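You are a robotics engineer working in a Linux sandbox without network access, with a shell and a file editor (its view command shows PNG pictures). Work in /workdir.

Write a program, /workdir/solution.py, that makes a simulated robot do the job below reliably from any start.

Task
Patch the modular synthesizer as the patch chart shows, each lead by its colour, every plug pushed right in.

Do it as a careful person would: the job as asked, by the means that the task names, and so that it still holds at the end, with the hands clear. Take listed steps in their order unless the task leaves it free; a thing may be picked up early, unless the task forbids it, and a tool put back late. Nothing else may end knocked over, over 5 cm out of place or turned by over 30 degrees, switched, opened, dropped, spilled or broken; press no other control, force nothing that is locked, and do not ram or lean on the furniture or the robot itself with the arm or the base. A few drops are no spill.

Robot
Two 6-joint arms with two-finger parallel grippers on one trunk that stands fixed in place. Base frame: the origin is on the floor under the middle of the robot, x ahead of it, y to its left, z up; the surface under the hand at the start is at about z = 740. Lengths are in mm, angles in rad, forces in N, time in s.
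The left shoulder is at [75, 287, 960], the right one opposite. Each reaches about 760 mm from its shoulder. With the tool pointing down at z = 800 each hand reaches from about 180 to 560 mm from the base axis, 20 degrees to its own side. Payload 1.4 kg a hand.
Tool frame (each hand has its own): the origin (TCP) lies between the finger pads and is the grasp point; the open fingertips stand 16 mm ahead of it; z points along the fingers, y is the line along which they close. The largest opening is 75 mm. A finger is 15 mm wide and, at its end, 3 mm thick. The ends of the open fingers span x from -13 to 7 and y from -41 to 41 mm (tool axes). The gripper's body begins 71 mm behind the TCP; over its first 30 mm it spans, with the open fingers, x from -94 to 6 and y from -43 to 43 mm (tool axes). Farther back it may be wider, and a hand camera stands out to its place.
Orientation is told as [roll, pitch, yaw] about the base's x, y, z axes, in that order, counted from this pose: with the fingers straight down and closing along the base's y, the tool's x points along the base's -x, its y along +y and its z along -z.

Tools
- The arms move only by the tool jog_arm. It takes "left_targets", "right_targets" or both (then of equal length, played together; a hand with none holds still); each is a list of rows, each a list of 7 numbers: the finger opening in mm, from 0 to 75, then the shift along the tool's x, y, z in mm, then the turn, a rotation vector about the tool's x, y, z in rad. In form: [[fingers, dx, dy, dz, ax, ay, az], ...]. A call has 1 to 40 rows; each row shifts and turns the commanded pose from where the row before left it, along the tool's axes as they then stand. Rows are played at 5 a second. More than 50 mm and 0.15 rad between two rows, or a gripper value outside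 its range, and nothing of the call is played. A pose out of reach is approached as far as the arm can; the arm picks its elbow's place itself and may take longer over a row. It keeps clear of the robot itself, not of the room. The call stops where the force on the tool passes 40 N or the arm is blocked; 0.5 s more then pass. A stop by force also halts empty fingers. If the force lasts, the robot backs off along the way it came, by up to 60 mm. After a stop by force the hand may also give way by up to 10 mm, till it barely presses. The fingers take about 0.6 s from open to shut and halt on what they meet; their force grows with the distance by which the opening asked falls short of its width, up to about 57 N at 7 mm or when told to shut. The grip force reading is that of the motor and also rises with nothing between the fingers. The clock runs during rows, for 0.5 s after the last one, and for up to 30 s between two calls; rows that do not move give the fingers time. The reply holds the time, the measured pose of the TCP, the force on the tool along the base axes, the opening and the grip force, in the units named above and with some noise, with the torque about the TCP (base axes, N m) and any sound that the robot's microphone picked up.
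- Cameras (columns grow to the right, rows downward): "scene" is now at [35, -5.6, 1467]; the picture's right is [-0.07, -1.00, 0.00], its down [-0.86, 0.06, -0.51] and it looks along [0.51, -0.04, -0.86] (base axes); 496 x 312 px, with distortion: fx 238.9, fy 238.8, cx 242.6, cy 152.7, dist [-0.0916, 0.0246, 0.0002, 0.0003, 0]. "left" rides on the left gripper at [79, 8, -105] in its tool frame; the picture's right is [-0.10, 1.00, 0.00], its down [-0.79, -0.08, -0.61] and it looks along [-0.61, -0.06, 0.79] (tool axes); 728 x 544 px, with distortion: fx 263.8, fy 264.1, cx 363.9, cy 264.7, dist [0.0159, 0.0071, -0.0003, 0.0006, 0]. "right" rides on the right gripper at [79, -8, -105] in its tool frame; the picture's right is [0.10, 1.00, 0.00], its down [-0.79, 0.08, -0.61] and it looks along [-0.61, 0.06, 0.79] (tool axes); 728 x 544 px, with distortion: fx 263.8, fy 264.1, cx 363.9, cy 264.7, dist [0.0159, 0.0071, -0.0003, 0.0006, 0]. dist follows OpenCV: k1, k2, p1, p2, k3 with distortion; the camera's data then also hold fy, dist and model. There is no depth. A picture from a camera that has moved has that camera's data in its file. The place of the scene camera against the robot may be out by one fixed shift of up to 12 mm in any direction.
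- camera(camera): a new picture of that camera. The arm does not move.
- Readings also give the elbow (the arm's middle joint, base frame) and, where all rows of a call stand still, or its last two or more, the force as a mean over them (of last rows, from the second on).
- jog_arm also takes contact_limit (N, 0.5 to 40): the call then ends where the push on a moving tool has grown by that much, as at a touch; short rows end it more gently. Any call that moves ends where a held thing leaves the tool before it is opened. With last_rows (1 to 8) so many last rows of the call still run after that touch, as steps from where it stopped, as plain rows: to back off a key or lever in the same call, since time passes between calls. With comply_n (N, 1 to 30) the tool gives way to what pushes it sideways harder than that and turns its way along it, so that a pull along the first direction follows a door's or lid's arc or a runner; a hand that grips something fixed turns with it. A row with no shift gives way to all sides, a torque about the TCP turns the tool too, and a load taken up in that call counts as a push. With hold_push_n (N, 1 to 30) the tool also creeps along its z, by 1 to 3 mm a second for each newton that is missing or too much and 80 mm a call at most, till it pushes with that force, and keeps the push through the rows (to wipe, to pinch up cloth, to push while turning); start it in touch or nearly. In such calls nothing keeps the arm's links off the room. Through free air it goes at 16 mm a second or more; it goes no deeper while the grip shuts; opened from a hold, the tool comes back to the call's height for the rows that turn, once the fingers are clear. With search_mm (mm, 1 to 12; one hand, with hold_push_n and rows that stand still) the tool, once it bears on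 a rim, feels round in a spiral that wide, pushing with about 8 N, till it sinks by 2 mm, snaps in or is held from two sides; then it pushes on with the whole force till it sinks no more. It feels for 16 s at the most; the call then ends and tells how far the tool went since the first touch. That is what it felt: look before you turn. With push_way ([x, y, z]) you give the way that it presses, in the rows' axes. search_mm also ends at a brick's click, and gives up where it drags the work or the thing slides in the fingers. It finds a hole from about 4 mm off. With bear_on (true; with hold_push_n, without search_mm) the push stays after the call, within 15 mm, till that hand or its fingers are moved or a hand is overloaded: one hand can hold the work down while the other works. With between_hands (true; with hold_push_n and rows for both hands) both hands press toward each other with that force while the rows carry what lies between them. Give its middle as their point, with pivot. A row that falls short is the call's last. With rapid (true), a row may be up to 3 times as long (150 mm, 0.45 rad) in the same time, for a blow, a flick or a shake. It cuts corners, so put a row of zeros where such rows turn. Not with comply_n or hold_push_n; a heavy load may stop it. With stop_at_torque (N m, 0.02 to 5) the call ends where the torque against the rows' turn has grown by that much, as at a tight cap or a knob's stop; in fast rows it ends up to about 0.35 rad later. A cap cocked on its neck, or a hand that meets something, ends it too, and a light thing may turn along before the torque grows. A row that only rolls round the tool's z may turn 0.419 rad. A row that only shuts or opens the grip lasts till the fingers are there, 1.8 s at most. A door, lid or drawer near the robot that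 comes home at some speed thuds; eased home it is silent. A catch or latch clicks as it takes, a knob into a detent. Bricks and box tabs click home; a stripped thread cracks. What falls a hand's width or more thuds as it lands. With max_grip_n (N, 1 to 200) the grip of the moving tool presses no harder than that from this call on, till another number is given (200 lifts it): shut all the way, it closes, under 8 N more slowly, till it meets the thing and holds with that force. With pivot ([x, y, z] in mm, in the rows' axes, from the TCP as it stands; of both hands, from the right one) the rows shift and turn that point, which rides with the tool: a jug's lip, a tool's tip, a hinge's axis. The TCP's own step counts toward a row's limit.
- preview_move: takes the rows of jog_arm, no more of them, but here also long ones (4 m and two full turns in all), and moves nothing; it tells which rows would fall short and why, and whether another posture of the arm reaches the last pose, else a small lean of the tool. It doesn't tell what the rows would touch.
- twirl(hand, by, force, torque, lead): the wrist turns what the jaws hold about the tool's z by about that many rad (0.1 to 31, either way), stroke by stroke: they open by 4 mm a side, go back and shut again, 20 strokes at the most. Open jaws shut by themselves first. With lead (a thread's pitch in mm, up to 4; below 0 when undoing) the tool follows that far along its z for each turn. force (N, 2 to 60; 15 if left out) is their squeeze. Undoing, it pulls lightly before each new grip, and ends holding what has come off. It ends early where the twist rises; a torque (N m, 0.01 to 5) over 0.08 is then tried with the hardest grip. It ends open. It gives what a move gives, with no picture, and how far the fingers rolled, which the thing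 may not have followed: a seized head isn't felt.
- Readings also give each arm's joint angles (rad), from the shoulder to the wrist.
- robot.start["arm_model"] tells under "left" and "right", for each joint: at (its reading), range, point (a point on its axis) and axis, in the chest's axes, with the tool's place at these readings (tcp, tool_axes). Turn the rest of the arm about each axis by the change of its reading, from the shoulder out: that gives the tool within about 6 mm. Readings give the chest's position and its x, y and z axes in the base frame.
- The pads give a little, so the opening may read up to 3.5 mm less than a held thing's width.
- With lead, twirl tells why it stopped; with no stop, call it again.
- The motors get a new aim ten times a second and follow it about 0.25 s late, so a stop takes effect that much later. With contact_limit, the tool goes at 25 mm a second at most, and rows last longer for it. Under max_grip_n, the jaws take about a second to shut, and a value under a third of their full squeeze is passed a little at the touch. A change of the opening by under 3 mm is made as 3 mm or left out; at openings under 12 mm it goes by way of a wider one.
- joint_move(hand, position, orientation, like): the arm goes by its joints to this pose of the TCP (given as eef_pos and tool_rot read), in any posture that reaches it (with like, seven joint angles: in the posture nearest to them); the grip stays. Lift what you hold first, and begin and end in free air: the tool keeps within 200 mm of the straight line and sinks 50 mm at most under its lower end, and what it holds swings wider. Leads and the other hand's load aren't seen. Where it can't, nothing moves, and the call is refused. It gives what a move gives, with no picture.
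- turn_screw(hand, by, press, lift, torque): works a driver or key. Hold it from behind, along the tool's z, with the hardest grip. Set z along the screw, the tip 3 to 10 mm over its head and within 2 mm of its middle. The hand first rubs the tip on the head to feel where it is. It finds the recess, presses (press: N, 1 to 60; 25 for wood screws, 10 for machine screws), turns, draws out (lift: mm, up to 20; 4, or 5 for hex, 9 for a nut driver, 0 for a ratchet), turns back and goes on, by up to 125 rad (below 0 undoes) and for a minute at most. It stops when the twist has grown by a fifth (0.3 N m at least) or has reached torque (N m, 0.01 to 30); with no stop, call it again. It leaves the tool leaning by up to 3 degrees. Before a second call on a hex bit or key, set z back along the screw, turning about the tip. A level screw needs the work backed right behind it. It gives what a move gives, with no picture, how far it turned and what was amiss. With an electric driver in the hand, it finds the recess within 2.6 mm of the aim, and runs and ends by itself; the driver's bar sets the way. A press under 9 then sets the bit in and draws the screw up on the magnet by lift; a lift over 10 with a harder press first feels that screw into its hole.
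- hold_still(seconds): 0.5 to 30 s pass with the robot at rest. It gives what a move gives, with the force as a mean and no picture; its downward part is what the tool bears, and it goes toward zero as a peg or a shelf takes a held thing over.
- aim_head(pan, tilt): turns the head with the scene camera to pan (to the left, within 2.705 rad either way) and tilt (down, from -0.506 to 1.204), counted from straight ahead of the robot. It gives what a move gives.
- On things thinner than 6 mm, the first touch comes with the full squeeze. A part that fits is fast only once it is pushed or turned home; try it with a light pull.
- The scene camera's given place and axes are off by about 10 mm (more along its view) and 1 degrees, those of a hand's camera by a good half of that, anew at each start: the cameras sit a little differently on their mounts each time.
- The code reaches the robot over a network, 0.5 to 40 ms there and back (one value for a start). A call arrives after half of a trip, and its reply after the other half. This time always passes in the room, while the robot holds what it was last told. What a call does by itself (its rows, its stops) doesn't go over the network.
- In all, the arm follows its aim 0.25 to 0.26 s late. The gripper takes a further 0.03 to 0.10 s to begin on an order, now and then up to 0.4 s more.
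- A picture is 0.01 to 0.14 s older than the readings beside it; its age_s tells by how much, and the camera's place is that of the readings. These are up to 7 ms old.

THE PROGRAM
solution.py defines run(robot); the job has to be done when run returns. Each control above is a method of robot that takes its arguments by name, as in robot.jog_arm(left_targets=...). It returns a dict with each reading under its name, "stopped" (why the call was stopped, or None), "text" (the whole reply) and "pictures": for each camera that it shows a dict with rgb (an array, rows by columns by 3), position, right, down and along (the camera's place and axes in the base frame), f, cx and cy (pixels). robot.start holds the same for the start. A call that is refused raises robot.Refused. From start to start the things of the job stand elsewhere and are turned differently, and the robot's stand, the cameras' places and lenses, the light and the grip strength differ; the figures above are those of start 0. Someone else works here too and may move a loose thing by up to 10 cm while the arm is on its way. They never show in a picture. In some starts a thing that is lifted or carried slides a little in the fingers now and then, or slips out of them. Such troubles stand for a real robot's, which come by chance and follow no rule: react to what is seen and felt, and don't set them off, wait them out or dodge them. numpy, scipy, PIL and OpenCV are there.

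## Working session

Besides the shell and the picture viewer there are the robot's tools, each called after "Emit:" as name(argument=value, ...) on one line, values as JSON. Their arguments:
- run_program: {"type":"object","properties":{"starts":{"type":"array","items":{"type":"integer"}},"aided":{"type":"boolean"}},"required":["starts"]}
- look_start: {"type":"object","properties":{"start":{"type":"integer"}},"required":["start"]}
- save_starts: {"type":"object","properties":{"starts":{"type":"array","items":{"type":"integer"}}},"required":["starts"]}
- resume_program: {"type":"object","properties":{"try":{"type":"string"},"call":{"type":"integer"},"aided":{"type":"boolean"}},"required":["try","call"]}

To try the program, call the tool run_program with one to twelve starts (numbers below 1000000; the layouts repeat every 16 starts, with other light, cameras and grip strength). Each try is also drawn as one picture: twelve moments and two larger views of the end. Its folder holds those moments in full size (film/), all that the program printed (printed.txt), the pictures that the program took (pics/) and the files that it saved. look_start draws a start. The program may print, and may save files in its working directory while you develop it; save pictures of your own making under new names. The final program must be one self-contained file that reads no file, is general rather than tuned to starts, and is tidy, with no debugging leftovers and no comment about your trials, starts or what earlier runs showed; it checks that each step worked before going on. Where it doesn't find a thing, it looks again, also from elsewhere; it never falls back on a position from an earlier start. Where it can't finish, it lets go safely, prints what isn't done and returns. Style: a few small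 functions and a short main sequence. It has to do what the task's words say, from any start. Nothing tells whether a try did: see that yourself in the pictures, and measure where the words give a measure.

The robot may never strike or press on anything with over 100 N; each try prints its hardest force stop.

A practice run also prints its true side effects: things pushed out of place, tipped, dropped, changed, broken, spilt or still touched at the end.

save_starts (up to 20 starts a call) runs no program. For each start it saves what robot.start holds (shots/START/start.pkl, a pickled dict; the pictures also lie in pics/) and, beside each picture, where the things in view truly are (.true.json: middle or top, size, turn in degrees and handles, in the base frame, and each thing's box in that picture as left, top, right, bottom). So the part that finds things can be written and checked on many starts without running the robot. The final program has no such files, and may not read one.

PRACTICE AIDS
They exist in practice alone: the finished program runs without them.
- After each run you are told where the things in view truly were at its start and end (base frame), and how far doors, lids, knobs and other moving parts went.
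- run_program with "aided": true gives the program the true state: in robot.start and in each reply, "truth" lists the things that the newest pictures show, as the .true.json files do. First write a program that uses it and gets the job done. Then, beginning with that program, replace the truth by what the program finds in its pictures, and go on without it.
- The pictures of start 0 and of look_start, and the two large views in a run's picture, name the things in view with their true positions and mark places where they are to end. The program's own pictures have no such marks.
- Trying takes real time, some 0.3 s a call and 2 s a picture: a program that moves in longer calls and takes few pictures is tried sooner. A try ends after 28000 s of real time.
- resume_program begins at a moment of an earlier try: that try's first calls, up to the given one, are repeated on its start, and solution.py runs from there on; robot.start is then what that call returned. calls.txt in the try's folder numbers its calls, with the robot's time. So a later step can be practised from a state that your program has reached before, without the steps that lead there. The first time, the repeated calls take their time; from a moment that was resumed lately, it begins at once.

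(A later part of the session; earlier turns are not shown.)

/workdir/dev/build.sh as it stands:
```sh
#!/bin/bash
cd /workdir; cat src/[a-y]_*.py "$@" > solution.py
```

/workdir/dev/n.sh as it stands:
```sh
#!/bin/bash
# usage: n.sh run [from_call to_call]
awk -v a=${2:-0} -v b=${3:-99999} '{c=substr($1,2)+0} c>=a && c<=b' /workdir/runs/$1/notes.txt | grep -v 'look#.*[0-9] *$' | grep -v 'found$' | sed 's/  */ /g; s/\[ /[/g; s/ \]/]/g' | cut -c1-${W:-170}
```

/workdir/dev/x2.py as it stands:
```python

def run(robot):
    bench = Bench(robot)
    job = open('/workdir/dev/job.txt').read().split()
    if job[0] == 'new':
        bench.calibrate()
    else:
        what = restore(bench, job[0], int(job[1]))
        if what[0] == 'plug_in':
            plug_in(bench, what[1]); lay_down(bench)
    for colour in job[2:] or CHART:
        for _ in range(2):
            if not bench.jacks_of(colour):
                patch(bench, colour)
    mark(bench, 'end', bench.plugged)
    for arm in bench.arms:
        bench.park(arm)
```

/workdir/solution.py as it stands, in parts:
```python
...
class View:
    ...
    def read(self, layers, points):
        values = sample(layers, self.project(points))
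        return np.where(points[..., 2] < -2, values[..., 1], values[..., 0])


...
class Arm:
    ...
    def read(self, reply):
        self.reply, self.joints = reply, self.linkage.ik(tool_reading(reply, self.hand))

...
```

```bash
cd /workdir && cat src/f_bench.py
```

```text
# ---------------------------------------------------------------- looking around

def seated(jack):
    return Plug(JACKS[jack] + SLEEVE * UP, -UP)


def standing(sights, jack):
    """By how much the plug in this jack stands proud; None if no sight shows a plug there."""
    plug = seated(jack).refit(sights, (0.1, 1.5, 4, 0.002, 0.03), 0)
    off = plug.middle - seated(jack).middle
    note('standing?', jack, off, plug.scores)
    return off[2] if plug.scores.max() > 0.5 and np.hypot(*off[:2]) < 3.5 and off[2] > -4 else None


class Bench:
    """The two arms and those of them that aren't parked; the jacks that hold a plug, with its colour; the latest views
    of the table; and the places where a plug couldn't be taken."""
    CALIBRATION = [(40, 0, 30, 300, 0), (80, 30, 35, 260, 0), (-40, 10, 60, 260, 0), (120, -20, 50, 220, 0),
                   (80, 0, 15, 250, 60), (80, 0, 15, 250, -60)]

    def __init__(self, robot):
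        self.robot, self.plugged, self.views, self.misses, self.out = robot, {}, [], [], set()
        self.arms = left, right = Arm(robot, 'left'), Arm(robot, 'right')
        left.other, right.other, self.home = right, left, None

    def boxes(self, cords=False, also=()):
        """The obstacles, `also` plugs in these jacks; with `cords`, the room that the loops over the panel take up."""
        low, high = ((-20, -50, 0), (120, 50, 100)) if cords else ((-7, -7, 0), (7, 7, 45))
        return FIXTURES + [(JACKS[jack] + low, JACKS[jack] + high) for jack in (*self.plugged, *also)]

    def jacks_of(self, colour):
        return [jack for jack in self.plugged if self.plugged[jack] == colour]

    def park(self, arm):
        if arm in self.out:
            arm.gap = 75
            sweep({arm: arm.route(arm.tool(arm.parked), self.boxes(True), 40)}, 60)
            self.out.remove(arm)

    def go(self, arm, goal, room=40, pace=60, cords=False):
        """Bring the hand to the goal. The other one makes way, unless it holds a plug."""
        if not arm.other.holds():
            self.park(arm.other)
        self.out.add(arm)
        return sweep({arm: arm.route(goal, self.boxes(cords), room)}, pace)

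    def go_both(self, goals, pace=30):
        """Move both hands at once. True if both still hold their plugs."""
        sweep({arm: arm.route(goal, self.boxes(), 30) for arm, goal in goals.items()}, pace)
        return all(arm.holds() for arm in self.arms)

    def view(self, arm, target, *how, avoid=()):
        arm.gap = 75
        self.go(arm, arm.viewpoint(np.array(target, float), [*self.boxes(True), *avoid], *how), cords=True)
        return arm.look()

    def calibrate(self):
        """Find the panel with the head's camera and let each arm learn its errors from it. True if that worked."""
        for arm in self.arms:
            sweep({arm: [arm.parked]}, 60)
        for pan in (0, 0.5, -0.5):
            self.robot.aim_head(pan=pan, tilt=0.95)
            picture = self.robot.camera(camera='scene')['pictures']['scene']
            fit, panel = find_panel(View(picture, camera_pose(picture)))
            for arm in self.arms:
                arm.given_panel, arm.errors, arm.cov = panel, np.zeros(16), Arm.DOUBT
            if fit > 0.6 and all(sum(self.view(arm, (-20, y * arm.side, 0), *how).placed for y, *how in self.CALIBRATION) >= 4
                                 for arm in self.arms):
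                self.home = self.arms[0].panel()
                return True
            for arm in self.arms:
                self.park(arm)
        return False

    def slid(self, points):
        """Where the points are in the frame that the panel had at first."""
        return apply(inv(self.home) @ self.arms[0].panel(), points)

    def site(self):
        """The place in front of the synthesizer that both hands reach best, and the way to the robot's left."""
        places, shoulders = grid([-150], range(-160, 161, 10), [0]), np.array([arm.shoulder() for arm in self.arms]) * [1, 1, 0]
        reach = np.linalg.norm(places[:, None] - shoulders, axis=2)
        return places[np.argmin(np.abs(reach - 440).max(1))], unit(shoulders[0] - shoulders[1])

    def nearest(self, place, bias=0):
        """The arm on this place's side; one that is out counts as nearer by `bias`."""
        aside = apply(self.arms[0].panel(), np.array(place, float))[1]
        return max(self.arms, key=lambda arm: arm.side * aside + bias * (arm in self.out))

    def survey(self, x, y, turn=0, slant=30, far=310):
        view = self.view(self.nearest((x, y, 0), 240), (x, y, TABLE / 2), turn, slant, far)
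        self.views = self.views[-3:] + [view]
        return view

    def loose(self, sights):
        """The plugs that the sights show on the table or on the synthesizer."""
        def allowed(points):
            missed = np.linalg.norm(points[..., None, :] - np.reshape(self.misses, (-1, 3)), axis=-1) < 15
            return (missed.sum(-1) < 2) & (self.slid(points)[..., 0] < np.where(points[..., 2] < TABLE + 15, 195, 80))

        return find_plugs(sights, (-340, -440, TABLE + RADIUS), (240, 340, 40), allowed)

    def search(self, colour):
        """Look at place after place till a loose plug of this colour shows well, also at a second look."""
        places = [(-150, 0), (-110, -220), (-130, 210), (130, -60), (60, -260), (110, 180), (-20, 0), (-250, -100), (-250, 130)]
        for place in sorted(places, key=lambda place: colour != 'blue' or place != (130, -60)):
            sights = sights_of([self.survey(*place)], colour)
            plugs = self.loose(sights)
            note('found', *plugs)
            for plug in plugs[:1]:
                sights += sights_of([self.survey(*plug.middle[:2], 25, 20, 240)], colour)
                plugs = [plug for plug in self.loose(sights) if plug.scores[-1] > 0.55 and plug.score() > 0.65]
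                note('again', *plugs)
                if plugs:
                    return plugs, sights
        return [], []

    def clutter(self, points):
        """How much lies on the table at these points, from 0 to 1."""
        amounts = np.zeros(points.shape[:-1])
        for view in self.views:
            odd = np.linalg.norm((view.tint - np.float32([0.27, -0.4])) / np.float32([0.25, 0.4]), axis=-1) > 1
            seen = view.read(view.layers((2 * np.float32(odd) - 1) * view.free), points)
            amounts = np.where(seen != 0, seen, amounts)
        return (amounts + 1) / 2
```

```bash
cd /workdir && cat src/g_moves.py
```

```text
# ---------------------------------------------------------------- choosing poses

PITCH = 60    # degrees between the fingers and a plug that is held for plugging in
READY = Plug(HOLD, np.array([np.sin(np.radians(PITCH)), 0, np.cos(np.radians(PITCH))]))

# Grasps as pitch, roll about the plug and skew against it: for a plug on the table, for any other, for plugging in.
SKEWS = grid((0, 180), range(-36, 37, 12)).sum(1)
FROM_ABOVE, FROM_ANYWHERE = grid(range(40, 141, 5), range(-24, 25, 6), SKEWS), grid(range(45, 136, 15), range(-180, 180, 15), SKEWS[1::2])
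FOR_PLUGGING = grid([PITCH], range(-180, 180, 6), [0])


def hand_axes(held):
    """In the tool's frame: the way the fingers point across the held plug, the way they close, the plug's axis."""
    ahead = unit(UP - held.axis[2] * held.axis)
    return ahead, np.cross(held.axis, ahead), held.axis


def backed(T, mm):
    return T @ pose(np.eye(3), -mm * UP)


def grasp_pose(plug, pitch, roll=0, skew=0):
    turn = euler('ZXY', np.radians(roll), np.radians(skew), -np.radians(pitch))
    return pose(plug_frame(plug.axis) @ turn, plug.along(-BEHIND), HOLD)


def choose_grasp(bench, arms, plugs, grasps=None):
    """The cost, the arm, the plug and the angles of the best grasp."""
    options = []
    for arm, plug in itertools.product(arms, plugs):
        angles = grasps if grasps is not None else FROM_ABOVE if plug.lies() else FROM_ANYWHERE
        pitch, roll, skew = angles.T
        poses, boxes = grasp_pose(plug, pitch, roll, skew), bench.boxes() + bulk(arm.other.tool())
        cost = 15 * np.sin(np.radians(skew)) ** 2 + np.abs(pitch - 90) / 25 + 2 * (arm not in bench.out)
        cost += 4 * np.square(arm.solve(poses)[:, 4:] - [np.pi / 2, 0]) @ [1, 0.1] + 20 * max(0.8 - plug.score(), 0)
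        if plug.lies():
            beside = plug.along(np.arange(-16, 9, 4))[:, None] + np.outer([-15, -12, -9, 9, 12, 15], plug_frame(plug.axis)[:, 1])
            cost += (roll / 10) ** 2 + 20 * bench.clutter(beside).mean()
        strain = arm.strain(poses, 28, boxes)
        strain[strain < 30] += arm.strain(backed(poses[strain < 30], 45), 28, boxes) / 2
        best = np.argmin(cost + strain)
        options.append((cost[best] + strain[best], strain[best], arm, plug, angles[best]))
    return min(options, key=lambda option: option[0])[1:]


def seating(arm, held, jack, boxes):
    """The best tool pose that stands the held plug's tip on the jack, and its strain."""
    ahead, across, axis = hand_axes(held)
    poses = pose(euler('Z', np.radians(np.arange(-120, 121, 6))) @ [ahead, -across, -axis], JACKS[jack], held.along(PIN))
    strain = arm.strain(shifted(poses, (SLEEVE - PIN) * UP), 22, boxes) + 5 * (arm.solve(poses)[:, 4] - np.pi / 2) ** 2
    return poses[np.argmin(strain)], strain.min()


def choose_jacks(bench, colour):
    """The hands with their jacks, in the order of plugging in. A hand that reaches neither jack gets a spare one."""
    options = []
    for (first, second), (jack, mate) in itertools.product(itertools.permutations(bench.arms), itertools.permutations(CHART[colour])):
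        begin = seating(first, READY, jack, bench.boxes())[1]
        for other in set(range(len(JACKS))) - {jack, *bench.plugged}:
            cost = begin + 2 * (first.side * (JACKS[jack][1] - JACKS[other][1]) < 0)
            if other != mate:
                cost += 12 + max(np.linalg.norm(JACKS[other] - JACKS[jack]) - 170, 0) + 3 * (JACKS[other][0] > -20)
            options.append((cost, first, jack, second, other))
    best = (np.inf,)
    for cost, first, jack, second, other in sorted(options, key=lambda option: option[0]):
        if cost < best[0]:
            cost += seating(second, READY, other, bench.boxes(also=[jack]))[1]
            best = min(best, (cost, (first, jack), (second, other)), key=lambda option: option[0])
    note('plan', best[0], [(arm.hand, jack) for arm, jack in best[1:]])
    return best[1:]


def way_in(arm, goal):
    """A pose in front of the goal from which the hand passes under the loops."""
    ahead = unit(goal[:3, 2] * [1, 1, 0])
    poses = shifted(goal, np.outer([-120, -95, -70, -40], ahead) + np.outer([35, 45, 55, 60], UP))
    return poses[np.argmax(np.minimum(arm.slack(poses), 0))]


def waiting(bench, arm, goal):
    """A pose beside the other hand's goal, clear of that hand but near enough to leave the lead slack."""
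    offsets = grid(range(-160, 41, 20), range(-180, 181, 20), (70, 110))
    offsets = offsets[(np.linalg.norm(offsets, axis=1) < 205) & (arm.side * offsets @ bench.site()[1] > 50)]
    places = apply(goal, HOLD) + offsets
    poses = pose(leaning(arm.outward(places), PITCH), places, HOLD)
    room = clearance(poses, 10, bulk(goal) + bulk(way_in(arm.other, goal)))
    return poses[np.argmin(arm.strain(poses, 10, bench.boxes(True)) - np.minimum(room, 70) / 2 + offsets[:, 0] / 40)]


# ---------------------------------------------------------------- getting a lead into the hands

def let_go(arm, gap=30, back=70):
    arm.grip(gap)
    arm.nudge(backed(arm.tool(), back), 12)


def pick(bench, arm, plug, angles, colour, sights):
    """Look at the plug from close by and grip it. True if it is in the fingers."""
    note('grasp', arm.hand, plug, angles)
    arm.gap = 60
    if not bench.go(arm, backed(grasp_pose(plug, *angles), 45), 30, 50):
        return False
    sights = [(view, 0.3 * colours) for view, colours in sights] + sights_of([arm.look()], colour)
    seen = plug_near(plug.middle, sights)
    note('close', seen)
    dev_plug(arm, seen, colour)
    if seen.scores[-1] < 0.45 or seen.axis @ plug.axis < 0.85:
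        return False
    options = angles + grid([0], range(-180, 180, 3), [0])
    turns = grasp_pose(seen, *options.T)[:, :3, :3] * grasp_pose(plug, *angles)[:3, :3]
    goal = grasp_pose(seen, *options[np.argmax(turns.sum((1, 2)))])
    arm.gap = 26 + 20 * abs(np.sin(np.radians(angles[2]))) if seen.lies() else 40
    arm.nudge(backed(goal, 22), 10)
    arm.settle(backed(goal, 16), HOLD, (2, 2, 3))
    arm.nudge(goal, 4)
    held = seen.moved(inv(arm.tool()))
    arm.grip(0)
    note('down', held, 'gap', arm.width())
    arm.held = Plug(held.middle * [1, 0, 1], unit(held.axis * [1, 0, 1]))
    if not arm.holds():
        let_go(arm, 50)
    return arm.holds()


def shove(bench, y, way):
    """Slide the synthesizer some 25 mm at this y, toward the robot (way -1) or away from it (1), with shut fingers."""
    spot = np.array([-way * 84 + 10, y, -22])
    arm = bench.nearest(spot)
    poses = pose(leaning(*grid(arm.outward(spot) + np.arange(-30, 31, 10), range(20, 51, 5)).T), spot, HOLD)
    goal = poses[np.argmin(arm.strain(poses, 0, bench.boxes()) + np.abs(poses[:, :2, 2] - [0.5, 0]).sum(1))]
    arm.gap = 0
    if bench.go(arm, shifted(goal, 35 * UP), 30, 50, True):
        arm.nudge(goal, 8)
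        steps, newtons = np.r_[np.linspace(0, 36, 14), [36] * 6], np.r_[[0] * 3, np.linspace(1, 7, 5), [7] * 8, 5, 3, 1, 0]
        arm.press(shifted(goal, np.outer(steps, [way, 0, 0])), HOLD, np.outer(newtons, [way, 0, min(way, 0) * 0.3]))
        note('shoved', arm.at() - spot)
        arm.nudge(shifted(goal, np.array([-8 * way, 0, 10])), 10)
    bench.view(arm, (0, y / 3, 0), 0, 30, 300)
    dev_scene(bench, arm)


def set_straight(bench):
    """Slide the synthesizer back to where it stood."""
    for _ in range(6):
        ends = grid([0], (-170, 170), [0])
        off = bench.slid(ends)[:, 0]
        end = np.argmax(np.abs(off))
        if abs(off[end]) < 28:
            break
        shove(bench, ends[end, 1], -np.sign(off[end]))


def pick_loose(bench, colour):
    """Grip a plug of the loose lead, making room for that behind the synthesizer if need be. The hand, or None."""
    for _ in range(5):
        plugs, sights = bench.search(colour)
        if not plugs:
            return None
        strain, arm, plug, angles = choose_grasp(bench, bench.arms, plugs)
        note('strain', strain)
        if strain < 9 or plug.middle[0] < 66:
            break
        shove(bench, np.copysign(180, plug.middle[1]), -1)
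    if strain < 60 and pick(bench, arm, plug, angles, colour, sights):
        return arm
    bench.misses.append(plug.middle)
    return None


def hoist(bench, arm):
    """Raise the gripped plug till its lead hangs free in front of the synthesizer. True if it does. A lead that lies by
    a corner may be caught round the foot there; it comes out when drawn straight up, with the case lifting a little."""
    spot = arm.at()[:2]
    corner = np.sign(spot) * (68, 195)
    spot = corner + (20, 0) if np.linalg.norm(spot - corner) < 160 else np.clip(spot, (-180, -300), (80, 300))
    arm.nudge(shifted(arm.tool(), 50 * UP), 12)
    if not (arm.holds() and bench.go(arm, arm.aloft(np.r_[spot, 130]), 30, 30)):
        return False
    for height in (HIGH, HIGH + 45, HIGH + 90):
        arm.nudge(arm.aloft(np.r_[spot, height]), 14)
        dev_scene(bench, arm)
        if arm.at()[2] > height - 20:
            return arm.holds() and bench.go(arm, arm.aloft(bench.site()[0] + HIGH * UP), 30, 30) and arm.holds()
    return False


HIGH = 320    # the height at which a hand lets a lead hang


def take_hanging(bench, arm, colour):
    """Grip the plug that hangs from the other hand, ready for plugging in. True if both hands then hold the lead."""
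    top = arm.other.at()
    avoid = [(top - (50, 50, HIGH), top + (50, 50, 0)), *bulk(arm.other.tool())]
    for turns in ((-20, 20), (35, 0), (-35, 10)):
        if arm.other.holds():
            sights = sights_of([bench.view(arm, top - 240 * UP, turn, 65, 290, avoid=avoid) for turn in turns], colour)
            plugs = find_plugs(sights, top - (120, 120, 340), top + (120, 120, -130), lambda points: points[..., 2] > TABLE)
            note('hanging', *plugs)
            if plugs:
                strain, _, plug, angles = choose_grasp(bench, [arm], plugs[:1], FOR_PLUGGING)
                if strain < 20 and pick(bench, arm, plug, angles, colour, sights):
                    return arm.other.holds()
    return False


def swap(bench, upper):
    """The hands change heights, and the one that was on top lets its plug hang. True if that worked."""
    site, left = bench.site()
    aside, lower = upper.side * left, upper.other
    for mine, others in (((80, 300), (-80, 130)), ((70, 130), (-60, HIGH))):
        if not bench.go_both({arm: arm.aloft(site + out * aside + up * UP) for arm, (out, up) in ((upper, mine), (lower, others))}):
            return False
    let_go(upper, 60)
    return lower.holds()


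def lay_down(bench):
    """Put what the hands hold on the table."""
    for arm in sorted(bench.arms, key=lambda arm: arm.at()[2]):
        if arm.gap == 0 and arm.width() > 1:
            if not arm.other.holds():
                place = np.array([-140, arm.at()[1], TABLE + 22])
                bench.go(arm, pose(leaning(arm.outward(place), 35), place, HOLD), 25, 30)
            let_go(arm, 60)
            bench.park(arm)


# ---------------------------------------------------------------- plugging in

def measure_held(arm, colour):
    """Correct the held plug's place in the tool's frame by how the hand's camera sees it against the panel."""
    view = arm.look()
    expected = arm.held.moved(view.T @ inv(arm.mount()))
    seen = expected.refit(sights_of([view], colour), (0.05, 1.5, 4, 0.002, 0.06), 0)
    dev_plug(arm, seen, colour)
    return seen.moved(inv(arm.tool()))


def find_hole(arm, goal, tip, start, end):
    """Set the pin down at `start` from the goal and draw it lightly to `end`. True if the hole has caught it."""
    arm.settle(shifted(goal, start + 6 * UP), tip, (1, 1, 3))
    arm.nudge(shifted(goal, start - UP), 2.5)
    arm.press(shifted(goal, [start - UP] * 3), tip, np.outer([2, 4, 4], -UP))
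    trail, way = [arm.at(tip)], unit(end - start)
    note('  landed', dev_rel(arm, goal, tip))
    for stretch in np.linspace(start, end, 13)[1:].reshape(4, 3, 3):
        pull = 3 * unit((apply(goal, tip) + stretch[-1] + 8 * way - trail[-1]) * [1, 1, 0])
        arm.press(shifted(goal, stretch - UP), tip, pull - 4 * UP)
        note('  drag', dev_rel(arm, goal, tip))
        trail.append(arm.at(tip))
        sunk = max(point[2] for point in trail) - trail[-1][2]
        if sunk > 1.5 or sunk > 0.7 and len(trail) > 2 and (trail[-1] - trail[-2]) @ way < 1:
            return True
    return (trail[-1] - trail[-3]) @ way < 2


def push_home(arm, goal, tip):
    """Push the plug down, rocking it a little so that it doesn't jam, till it snaps in. True if it has gone in."""
    ahead, across = unit(goal[:3, 2] * [1, 1, 0]), goal[:3, 1]
    newtons = np.r_[7, 10, np.linspace(12, 23, 16), 19, 15, 11, 7, 3, 1]
    rows = np.arange(len(newtons))
    rocking = np.outer(0.06 * np.sin(rows * np.pi / 3), across) + np.outer(0.035 * np.sin(rows * np.pi / 4.5), ahead)
    turns = rot(rocking * (rows <= 18)[:, None]) @ goal[:3, :3]
    for attempt in range(3):
        place = arm.at(tip)
        depths = np.linspace(0, place[2] - seated(0).along(PIN)[2], 9)[np.minimum(rows, 8)]
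        arm.press(pose(turns, place - np.outer(depths, UP), tip), tip, np.outer(newtons, -UP))
        depth = -arm.at(tip)[2]
        note('push', attempt, dev_rel(arm, goal, tip), 57.3 * between(goal, arm.tool())[:3] @ np.array([ahead, across, UP]).T)
        if 'snap' in arm.reply['text']:
            return True
        if depth < 3.5:
            break
        if attempt:
            arm.grip(15)
            arm.grip(0)
    return depth > 6


def insert(bench, arm, colour, jack):
    """Plug the held plug into the jack and let go of it. True if it then stands there."""
    goal = seating(arm, arm.held, jack, bench.boxes())[0]
    if not bench.go(arm, shifted(goal, 16 * UP), 12, 20):
        return False
    for side, reach in ((0, 6), (2, 7), (-2, 7), (0, 10)):
        if not arm.holds():
            return False
        held = measure_held(arm, colour)
        (goal, strain), tip = seating(arm, held, jack, bench.boxes()), held.along(PIN)
        note('held', held, 'strain', strain)
        if strain > 25:
            return False
        ahead, across, _ = hand_axes(held) @ goal[:3, :3].T
        if find_hole(arm, goal, tip, side * across - reach * ahead, side * across + reach * ahead) and push_home(arm, goal, tip):
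            let_go(arm, 22)
            bench.plugged[jack] = colour
            standing(sights_of([arm.look()], colour), jack)
            arm.nudge(way_in(arm, shifted(goal, 25 * UP)), 20)
            return True
        arm.nudge(pose(goal[:3, :3], np.r_[arm.at(tip)[:2], 16], tip), 8)
    return False


def plug_in(bench, colour):
    """Plug in both ends of the lead that the hands hold."""
    (first, jack), (second, mate) = choose_jacks(bench, colour)
    site, left = bench.site()
    goal = seating(first, first.held, jack, bench.boxes())[0]
    if (bench.go_both({arm: arm.aloft(site + 80 * arm.side * left + np.clip(arm.at()[2], 130, 250) * UP) for arm in bench.arms})
            and bench.go_both({first: way_in(first, goal), second: waiting(bench, second, goal)})
            and insert(bench, first, colour, jack) and second.holds()):
        mark(bench, 'second', colour)
        bench.go(second, way_in(second, seating(second, second.held, mate, bench.boxes())[0]), 20, 30)
        insert(bench, second, colour, mate)


def patch(bench, colour):
    """One go at getting the lead of this colour into its jacks."""
    mark(bench, 'patch', colour)
    arm = pick_loose(bench, colour)
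    if arm and hoist(bench, arm) and take_hanging(bench, arm.other, colour) and swap(bench, arm) and take_hanging(bench, arm, colour):
        mark(bench, 'plug_in', colour)
        plug_in(bench, colour)
    lay_down(bench)
    set_straight(bench)
```

```bash
cd /workdir && dev/build.sh dev/x2.py dev/dbg.py && python -c "import ast;ast.parse(open('solution.py').read())" && nproc && free -g
```

```text
2
               total        used        free      shared  buff/cache   available
Mem:               3           0           3           0           0           3
Swap:              0           0           0
```

Emit:
run_program(starts=[4,5,2,0,9,11], aided=true)

```text
start 4: the program ran to its end; ended at 520 s after 186 calls; force stops 0; side effects: none; picture: runs/030_start4/film.png
truly, at the start (base frame, mm): red patch lead middle [412.0, 19.0, 743.0]; red plug middle [405.0, -77.0, 745.0], turned 163.0 degrees; red plug middle [365.0, -65.0, 745.0], turned 164.0 degrees; yellow patch lead middle [339.0, 203.0, 743.0]; yellow plug middle [352.0, 299.0, 745.0], turned -20.0 degrees; yellow plug middle [391.0, 284.0, 745.0], turned -20.0 degrees; blue patch lead middle [698.0, -86.0, 743.0]; blue plug middle [683.0, -184.0, 745.0], turned 155.0 degrees; green patch lead middle [376.0, 103.0, 743.0]; green plug middle [381.0, 200.0, 745.0], turned -15.0 degrees; green plug middle [421.0, 189.0, 745.0], turned -15.0 degrees; pink patch lead middle [505.0, -181.0, 743.0]; pink plug middle [469.0, -271.0, 745.0], turned 146.0 degrees; pink plug middle [434.0, -248.0, 745.0], turned 146.0 degrees; roller cap middle [310.0, 346.0, 746.0], turned -90.0 degrees; modular synthesizer middle [539.0, 2.0, 770.0], turned -90.0 degrees
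truly, at the end (base frame, mm): red patch lead middle [399.0, 51.0, 759.0]; red plug middle [396.0, -40.0, 746.0], turned -126.0 degrees; red plug middle [453.0, 110.0, 748.0], turned -145.0 degrees; yellow patch lead middle [339.0, 203.0, 743.0]; yellow plug middle [352.0, 299.0, 745.0], turned -20.0 degrees; yellow plug middle [391.0, 284.0, 745.0], turned -20.0 degrees; blue patch lead middle [425.0, 82.0, 747.0]; blue plug middle [407.0, 12.0, 746.0], turned 100.0 degrees; blue plug middle [347.0, 9.0, 746.0], turned 147.0 degrees; green patch lead middle [373.0, 103.0, 743.0]; green plug middle [381.0, 200.0, 746.0], turned -16.0 degrees; green plug middle [421.0, 188.0, 746.0], turned -17.0 degrees; pink patch lead middle [505.0, -181.0, 743.0]; pink plug middle [469.0, -271.0, 745.0], turned 146.0 degrees; pink plug middle [434.0, -248.0, 745.0], turned 146.0 degrees; speed knob middle [308.0, 515.0, 748.0], turned -40.0 degrees
real s 301 cpu 34

start 5: the program ran to its end; ended at 634 s after 228 calls; force stops 0; side effects: none; picture: runs/030_start5/film.png
truly, at the start (base frame, mm): red patch lead middle [466.0, -186.0, 742.0]; red plug middle [481.0, -282.0, 745.0], turned 176.0 degrees; red plug middle [439.0, -279.0, 745.0], turned 176.0 degrees; yellow patch lead middle [387.0, 193.0, 743.0]; yellow plug middle [361.0, 286.0, 745.0], turned 3.0 degrees; yellow plug middle [403.0, 289.0, 745.0], turned 3.0 degrees; blue patch lead middle [662.0, -101.0, 743.0]; blue plug middle [681.0, -197.0, 745.0], turned 179.0 degrees; blue plug middle [639.0, -196.0, 745.0], turned 179.0 degrees; green patch lead middle [383.0, -4.0, 744.0]; green plug middle [387.0, 94.0, 745.0], turned -15.0 degrees; green plug middle [428.0, 82.0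, 745.0], turned -15.0 degrees; pink patch lead middle [350.0, -50.0, 743.0]; pink plug middle [321.0, -142.0, 745.0], turned 152.0 degrees; pink plug middle [285.0, -122.0, 745.0], turned 151.0 degrees; modular synthesizer middle [525.0, -19.0, 770.0], turned -90.0 degrees
truly, at the end (base frame, mm): red patch lead middle [538.0, 99.0, 827.0]; red plug middle [489.0, 142.0, 798.0], turned 130.0 degrees; red plug middle [520.0, 63.0, 801.0], turned 112.0 degrees; yellow patch lead middle [387.0, 193.0, 743.0]; yellow plug middle [361.0, 286.0, 745.0], turned 3.0 degrees; yellow plug middle [403.0, 289.0, 745.0], turned 3.0 degrees; blue patch lead middle [438.0, 54.0, 783.0]; blue plug middle [345.0, 15.0, 750.0], turned 103.0 degrees; blue plug middle [358.0, 86.0, 748.0], turned 97.0 degrees; green patch lead middle [359.0, 1.0, 744.0]; green plug middle [334.0, 104.0, 746.0], turned -1.0 degrees; green plug middle [429.0, 79.0, 746.0], turned -25.0 degrees; pink patch lead middle [327.0, -32.0, 744.0]; pink plug middle [326.0, -131.0, 746.0], turned 168.0 degrees; pink plug middle [282.0, -117.0, 746.0], turned 167.0 degrees; speed knob middle [308.0, 515.0, 748.0], turned -40.0 degrees
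real s 513 cpu 34

start 2: the program ran to its end; ended at 836 s after 297 calls; force stops 16, the hardest at 50 N; side effects: none; picture: runs/030_start2/film.png
truly, at the start (base frame, mm): red patch lead middle [440.0, -222.0, 742.0]; red plug middle [503.0, -296.0, 745.0], turned -152.0 degrees; red plug middle [465.0, -315.0, 745.0], turned -152.0 degrees; yellow patch lead middle [321.0, 42.0, 743.0]; yellow plug middle [289.0, 134.0, 745.0], turned 7.0 degrees; yellow plug middle [330.0, 139.0, 745.0], turned 7.0 degrees; blue patch lead middle [694.0, -53.0, 743.0]; blue plug middle [679.0, -151.0, 745.0], turned 152.0 degrees; blue plug middle [642.0, -132.0, 745.0], turned 152.0 degrees; green patch lead middle [384.0, 87.0, 743.0]; green plug middle [362.0, 183.0, 745.0], turned 0.0 degrees; green plug middle [404.0, 183.0, 745.0], turned 0.0 degrees; pink patch lead middle [303.0, -111.0, 743.0]; pink plug middle [345.0, -199.0, 745.0], turned -167.0 degrees; pink plug middle [304.0, -209.0, 745.0], turned -167.0 degrees; speed knob middle [308.0, 465.0, 748.0], turned -40.0 degrees
truly, at the end (base frame, mm): red patch lead middle [314.0, 39.0, 774.0]; red plug middle [366.0, 92.0, 746.0], turned 76.0 degrees; red plug middle [246.0, 10.0, 747.0], turned 168.0 degrees; yellow patch lead middle [320.0, 43.0, 743.0]; yellow plug middle [288.0, 134.0, 746.0], turned 6.0 degrees; yellow plug middle [329.0, 140.0, 746.0], turned 6.0 degrees; blue patch lead middle [434.0, 113.0, 781.0]; blue plug middle [408.0, 36.0, 759.0], turned 130.0 degrees; blue plug middle [374.0, 50.0, 747.0], turned 148.0 degrees; green patch lead middle [374.0, 88.0, 743.0]; green plug middle [362.0, 184.0, 746.0], turned -7.0 degrees; green plug middle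 [405.0, 182.0, 746.0], turned -4.0 degrees; pink patch lead middle [297.0, -99.0, 743.0]; pink plug middle [385.0, -153.0, 746.0], turned -138.0 degrees; pink plug middle [301.0, -206.0, 746.0], turned -166.0 degrees; speed knob middle [308.0, 465.0, 748.0], turned -40.0 degrees
real s 475 cpu 40

start 0: the program ran to its end; ended at 1178 s after 341 calls; force stops 0; side effects: none; picture: runs/030_start0/film.png
truly, at the start (base frame, mm): red patch lead middle [386.0, -170.0, 743.0]; red plug middle [430.0, -256.0, 745.0], turned -166.0 degrees; red plug middle [389.0, -267.0, 745.0], turned -166.0 degrees; yellow patch lead middle [354.0, 64.0, 745.0]; yellow plug middle [288.0, 134.0, 746.0], turned 31.0 degrees; yellow plug middle [325.0, 157.0, 745.0], turned 30.0 degrees; blue patch lead middle [688.0, 13.0, 743.0]; blue plug middle [700.0, -84.0, 745.0], turned 175.0 degrees; blue plug middle [658.0, -80.0, 745.0], turned 175.0 degrees; green patch lead middle [353.0, 40.0, 744.0]; green plug middle [379.0, 137.0, 746.0], turned -26.0 degrees; green plug middle [409.0, 115.0, 746.0], turned -23.0 degrees; pink patch lead middle [312.0, 35.0, 745.0]; pink plug middle [326.0, -61.0, 746.0], turned 179.0 degrees; pink plug middle [293.0, -59.0, 745.0], turned -178.0 degrees; modular synthesizer middle [536.0, -40.0, 770.0], turned -91.0 degrees
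truly, at the end (base frame, mm): red patch lead middle [399.0, -63.0, 760.0]; red plug middle [364.0, 6.0, 754.0], turned 35.0 degrees; red plug middle [373.0, -43.0, 746.0], turned 143.0 degrees; yellow patch lead middle [354.0, 64.0, 744.0]; yellow plug middle [287.0, 134.0, 746.0], turned 30.0 degrees; yellow plug middle [321.0, 154.0, 746.0], turned 34.0 degrees; blue patch lead middle [390.0, 23.0, 748.0]; blue plug middle [437.0, -55.0, 745.0], turned -166.0 degrees; blue plug middle [427.0, -67.0, 747.0], turned -142.0 degrees; green patch lead middle [352.0, 41.0, 744.0]; green plug middle [379.0, 136.0, 746.0], turned -27.0 degrees; green plug middle [408.0, 117.0, 746.0], turned -21.0 degrees; pink patch lead middle [313.0, 35.0, 745.0]; pink plug middle [326.0, -61.0, 746.0], turned 178.0 degrees; pink plug middle [293.0, -59.0, 746.0], turned -179.0 degrees; speed knob middle [308.0, 515.0, 748.0], turned -40.0 degrees
real s 581 cpu 47

start 9: the program ran to its end; ended at 1228 s after 468 calls; force stops 7, the hardest at 43 N; side effects: none; picture: runs/030_start9/film.png
truly, at the start (base frame, mm): red patch lead middle [389.0, -62.0, 744.0]; red plug middle [431.0, -151.0, 745.0], turned -164.0 degrees; red plug middle [399.0, -156.0, 746.0], turned -163.0 degrees; yellow patch lead middle [350.0, 179.0, 743.0]; yellow plug middle [288.0, 253.0, 745.0], turned 27.0 degrees; yellow plug middle [326.0, 273.0, 745.0], turned 27.0 degrees; blue patch lead middle [695.0, 89.0, 743.0]; blue plug middle [692.0, -8.0, 745.0], turned 166.0 degrees; green patch lead middle [424.0, 190.0, 743.0]; green plug middle [400.0, 284.0, 745.0], turned 2.0 degrees; green plug middle [442.0, 286.0, 745.0], turned 2.0 degrees; pink patch lead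 middle [388.0, -143.0, 743.0]; pink plug middle [407.0, -239.0, 745.0], turned 179.0 degrees; pink plug middle [365.0, -238.0, 745.0], turned -180.0 degrees; roller cap middle [310.0, 500.0, 746.0], turned -90.0 degrees; roller cap middle [310.0, 448.0, 746.0], turned -90.0 degrees
truly, at the end (base frame, mm): red patch lead middle [574.0, 188.0, 831.0]; red plug middle [543.0, 133.0, 801.0], turned 7.0 degrees; red plug middle [513.0, 236.0, 801.0], turned -18.0 degrees; yellow patch lead middle [351.0, 180.0, 743.0]; yellow plug middle [288.0, 253.0, 746.0], turned 27.0 degrees; yellow plug middle [323.0, 272.0, 746.0], turned 30.0 degrees; blue patch lead middle [435.0, 40.0, 773.0]; blue plug middle [335.0, 5.0, 746.0], turned 87.0 degrees; blue plug middle [448.0, 128.0, 747.0], turned -54.0 degrees; green patch lead middle [424.0, 190.0, 743.0]; green plug middle [400.0, 284.0, 746.0], turned 2.0 degrees; green plug middle [442.0, 286.0, 746.0], turned 2.0 degrees; pink patch lead middle [388.0, -142.0, 743.0]; pink plug middle [433.0, -233.0, 746.0], turned -163.0 degrees; pink plug middle [365.0, -238.0, 746.0], turned -179.0 degrees; roller cap middle [310.0, 500.0, 746.0], turned -90.0 degrees
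real s 630 cpu 56

start 11: the program ran to its end; ended at 550 s after 197 calls; force stops 1, the hardest at 40 N; side effects: none; picture: runs/030_start11/film.png
truly, at the start (base frame, mm): red patch lead middle [376.0, -249.0, 744.0]; red plug middle [454.0, -313.0, 745.0], turned -138.0 degrees; red plug middle [418.0, -331.0, 745.0], turned -140.0 degrees; yellow patch lead middle [312.0, 139.0, 743.0]; yellow plug middle [325.0, 235.0, 745.0], turned -20.0 degrees; yellow plug middle [364.0, 221.0, 745.0], turned -20.0 degrees; blue patch lead middle [636.0, -151.0, 743.0]; blue plug middle [676.0, -240.0, 745.0], turned -168.0 degrees; blue plug middle [635.0, -249.0, 745.0], turned -168.0 degrees; green patch lead middle [412.0, -14.0, 743.0]; green plug middle [364.0, 70.0, 745.0], turned 17.0 degrees; green plug middle [404.0, 83.0, 745.0], turned 17.0 degrees; pink patch lead middle [343.0, -195.0, 744.0]; pink plug middle [321.0, -289.0, 745.0], turned 158.0 degrees; pink plug middle [290.0, -275.0, 745.0], turned 159.0 degrees; roller cap middle [310.0, 296.0, 746.0], turned -90.0 degrees
truly, at the end (base frame, mm): red patch lead middle [508.0, 84.0, 891.0]; red plug middle [493.0, 139.0, 802.0], turned -121.0 degrees; red plug middle [524.0, 37.0, 801.0], turned -78.0 degrees; yellow patch lead middle [312.0, 139.0, 743.0]; yellow plug middle [325.0, 235.0, 746.0], turned -19.0 degrees; yellow plug middle [364.0, 221.0, 746.0], turned -20.0 degrees; blue patch lead middle [300.0, -5.0, 744.0]; blue plug middle [388.0, 21.0, 749.0], turned 115.0 degrees; blue plug middle [389.0, -18.0, 746.0], turned 67.0 degrees; green patch lead middle [432.0, -14.0, 742.0]; green plug middle [378.0, 73.0, 746.0], turned 20.0 degrees; green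 plug middle [444.0, 84.0, 746.0], turned 7.0 degrees; pink patch lead middle [375.0, -259.0, 743.0]; pink plug middle [281.0, -263.0, 746.0], turned 83.0 degrees; pink plug middle [281.0, -249.0, 746.0], turned 97.0 degrees; speed knob middle [308.0, 465.0, 748.0], turned -40.0 degrees
real s 346 cpu 39
```

```bash
cd /workdir && W=190 dev/n.sh 030_start4
```

```text
[29 70s] ===== patch blue
[31 74s] found P([145.6 -184.3 -44.5] [-40 -92 0] [94])
[33 76s] again P([143.8 -183.7 -42.9] [-41 -91 0] [95 75]) P([107.7 -163.6 -43.8] [-41 -91 0] [25 79])
[33 76s] strain 1.7
[33 76s] grasp right P([143.8 -183.7 -42.9] [-41 -91 0] [95 75]) [135. 0. -12.]
[35 80s] close P([143.8 -183.6 -42.6] [-41 -91 0] [28 23 54])
[35 80s] true [6.3 -5.5 -3.4] tilt 90 est 90
[40 93s] down P([0.6 0.5 13.7] [69 -21 -70] [28 23 54]) gap 9.4
[44 107s] scene [84.6 -194.9 330.] [-3.1 -0.9 -2.6] b[92 -198 325]y191t79 b[166 -166 59]y46t4
[49 126s] hanging
[53 130s] hanging P([-106.8 71.6 50.8] [-49 85 22] [60 61])
[56 140s] STOP ['l'] ['left hand out of reach, approached as far as the arm can: row 13 (row 13: the arm would meet the other arm; short by 5.0 mm and 0.'] [-85 0 171 109 150 -14]
[57 140s] hanging
[62 164s] ===== patch blue
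[66 172s] found P([-132.5 17.2 -44.5] [-77 -64 0] [83]) P([-130.1 65.2 -44.5] [-60 -80 0] [82])
[68 176s] again P([-136.6 13. -32.9] [-76 -65 -6] [86 87]) P([-132.7 61.3 -37.5] [-59 -81 0] [85 86])
[68 176s] strain 0.0
[68 176s] grasp right P([-136.6 13. -32.9] [-76 -65 -6] [86 87]) [90. 0. 0.]
[70 179s] close P([-136.9 13. -32.4] [-76 -65 -2] [25 25 79])
[70 179s] true [7.2 -1.4 -7.5] tilt 65 est 89
[76 192s] down P([2.1 -1.4 12.1] [100 0 -1] [25 25 79]) gap 9.8
[81 211s] scene [-134.6 14.6 319.1] [-0.8 -1.1 -2.5] b[-128 16 312]y211t22 b[-102 67 89]y115t4
[86 226s] hanging
[90 229s] hanging P([-116.5 43.6 92.1] [23 -59 -78] [54 53])
[90 229s] grasp left P([-116.5 43.6 92.1] [23 -59 -78] [54 53]) [60. 102. 0.]
[92 238s] close P([-119.9 50.9 95.4] [-43 90 0] [15 15 8])
[92 238s] true [-0.6 7.8 -4.3] tilt 3 est 90
[95 247s] STOP ['l'] ['left hand out of reach, approached as far as the arm can: row 13 (row 13: the arm would meet the other arm; short by 4.0 mm and 0.'] [-85 0 169 110 151 -13]
[96 247s] hanging
[101 271s] ===== patch red
[103 277s] found P([-133.4 -77. -44.5] [-28 -96 0] [90]) P([-174.1 -64.8 -44.5] [-24 -97 0] [90])
[105 280s] again P([-174.1 -65. -44.5] [-24 -97 1] [90 91]) P([-133.4 -77.4 -44.5] [-28 -96 0] [89 91])
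[105 280s] strain 0.0
[105 280s] grasp left P([-174.1 -65. -44.5] [-24 -97 1] [90 91]) [90. 0. 180.]
[107 284s] look#34 l (38, 46, 6) UNPLACED
[107 284s] close P([-175.3 -64.5 -41.5] [-25 -97 0] [22 21 72])
[107 284s] true [3.5 -2.2 -1.2] tilt 90 est 90
[113 296s] down P([-1.8 -0.7 11.] [-100 0 -1] [22 21 72]) gap 9.8
[118 316s] scene [-176.8 -63.1 313.4] [-2.1 0.6 -2.4] r[-174 -67 317]y-48t135 S[3 1 -19]y0t0
[123 331s] hanging P([-177.7 36.8 9.7] [11 8 -99] [72 74])
[123 331s] grasp right P([-177.7 36.8 9.7] [11 8 -99] [72 74]) [60. 150. 0.]
[125 338s] close P([-180.6 38.1 8.7] [15 13 -98] [9 2 68])
[125 338s] true [10.6 -2.5 -2.9] tilt 6 est 11
[130 350s] down P([1. -0.1 11.5] [87 0 50] [9 2 68]) gap 9.8
[138 374s] hanging P([-130. -20.4 124.1] [16 97 -16] [81 73])
[138 374s] grasp left P([-130. -20.4 124.1] [16 97 -16] [81 73]) [60. -48. 0.]
[139 378s] STOP ['l'] ['left hand out of reach, approached as far as the arm can: row 14 (row 14: the arm would meet the other arm; short by 7.0 mm and 0.'] [-85 17 168 84 146 37]
[143 384s] hanging
[147 393s] hanging P([-128.4 -18.2 125.2] [52 80 -29] [78 71])
[147 393s] grasp left P([-128.4 -18.2 125.2] [52 80 -29] [78 71]) [60. -30. 0.]
[148 397s] STOP ['l'] ['left hand out of reach, approached as far as the arm can: row 12 (row 12: the arm would meet the other arm; short by 7.0 mm and 0.'] [-93 16 177 66 140 60]
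[153 422s] ===== patch red
[155 427s] found P([-202.9 -53.1 -44.5] [99 11 0] [94]) P([-121.3 -20.5 -44.5] [23 97 0] [90])
[157 430s] again P([-202.8 -53.1 -44.5] [99 13 2] [94 92]) P([-123.2 -18.8 -40.3] [23 97 0] [89 94])
[157 430s] strain 0.0
[157 430s] grasp left P([-202.8 -53.1 -44.5] [99 13 2] [94 92]) [90. 0. 180.]
[159 437s] look#46 l (17, 70, 0) UNPLACED
[159 437s] close P([-204.4 -52.2 -43.7] [99 12 -1] [24 21 86])
[159 437s] true [7.7 0.9 1.] tilt 90 est 90
[163 446s] down P([-4.1 -2.8 12.3] [-100 0 -1] [24 21 86]) gap 9.8
[168 464s] scene [-184.2 -52.5 320.7] [-0.8 1.3 -2.1] r[-181 -54 323]y187t136 r[-165 2 46]y-22t73 S[3 1 -19]y0t0
[173 479s] hanging
[177 482s] hanging
[181 495s] hanging P([-140.9 45.6 41.1] [-86 -40 -32] [65 68])
[186 520s] ===== end {}
```

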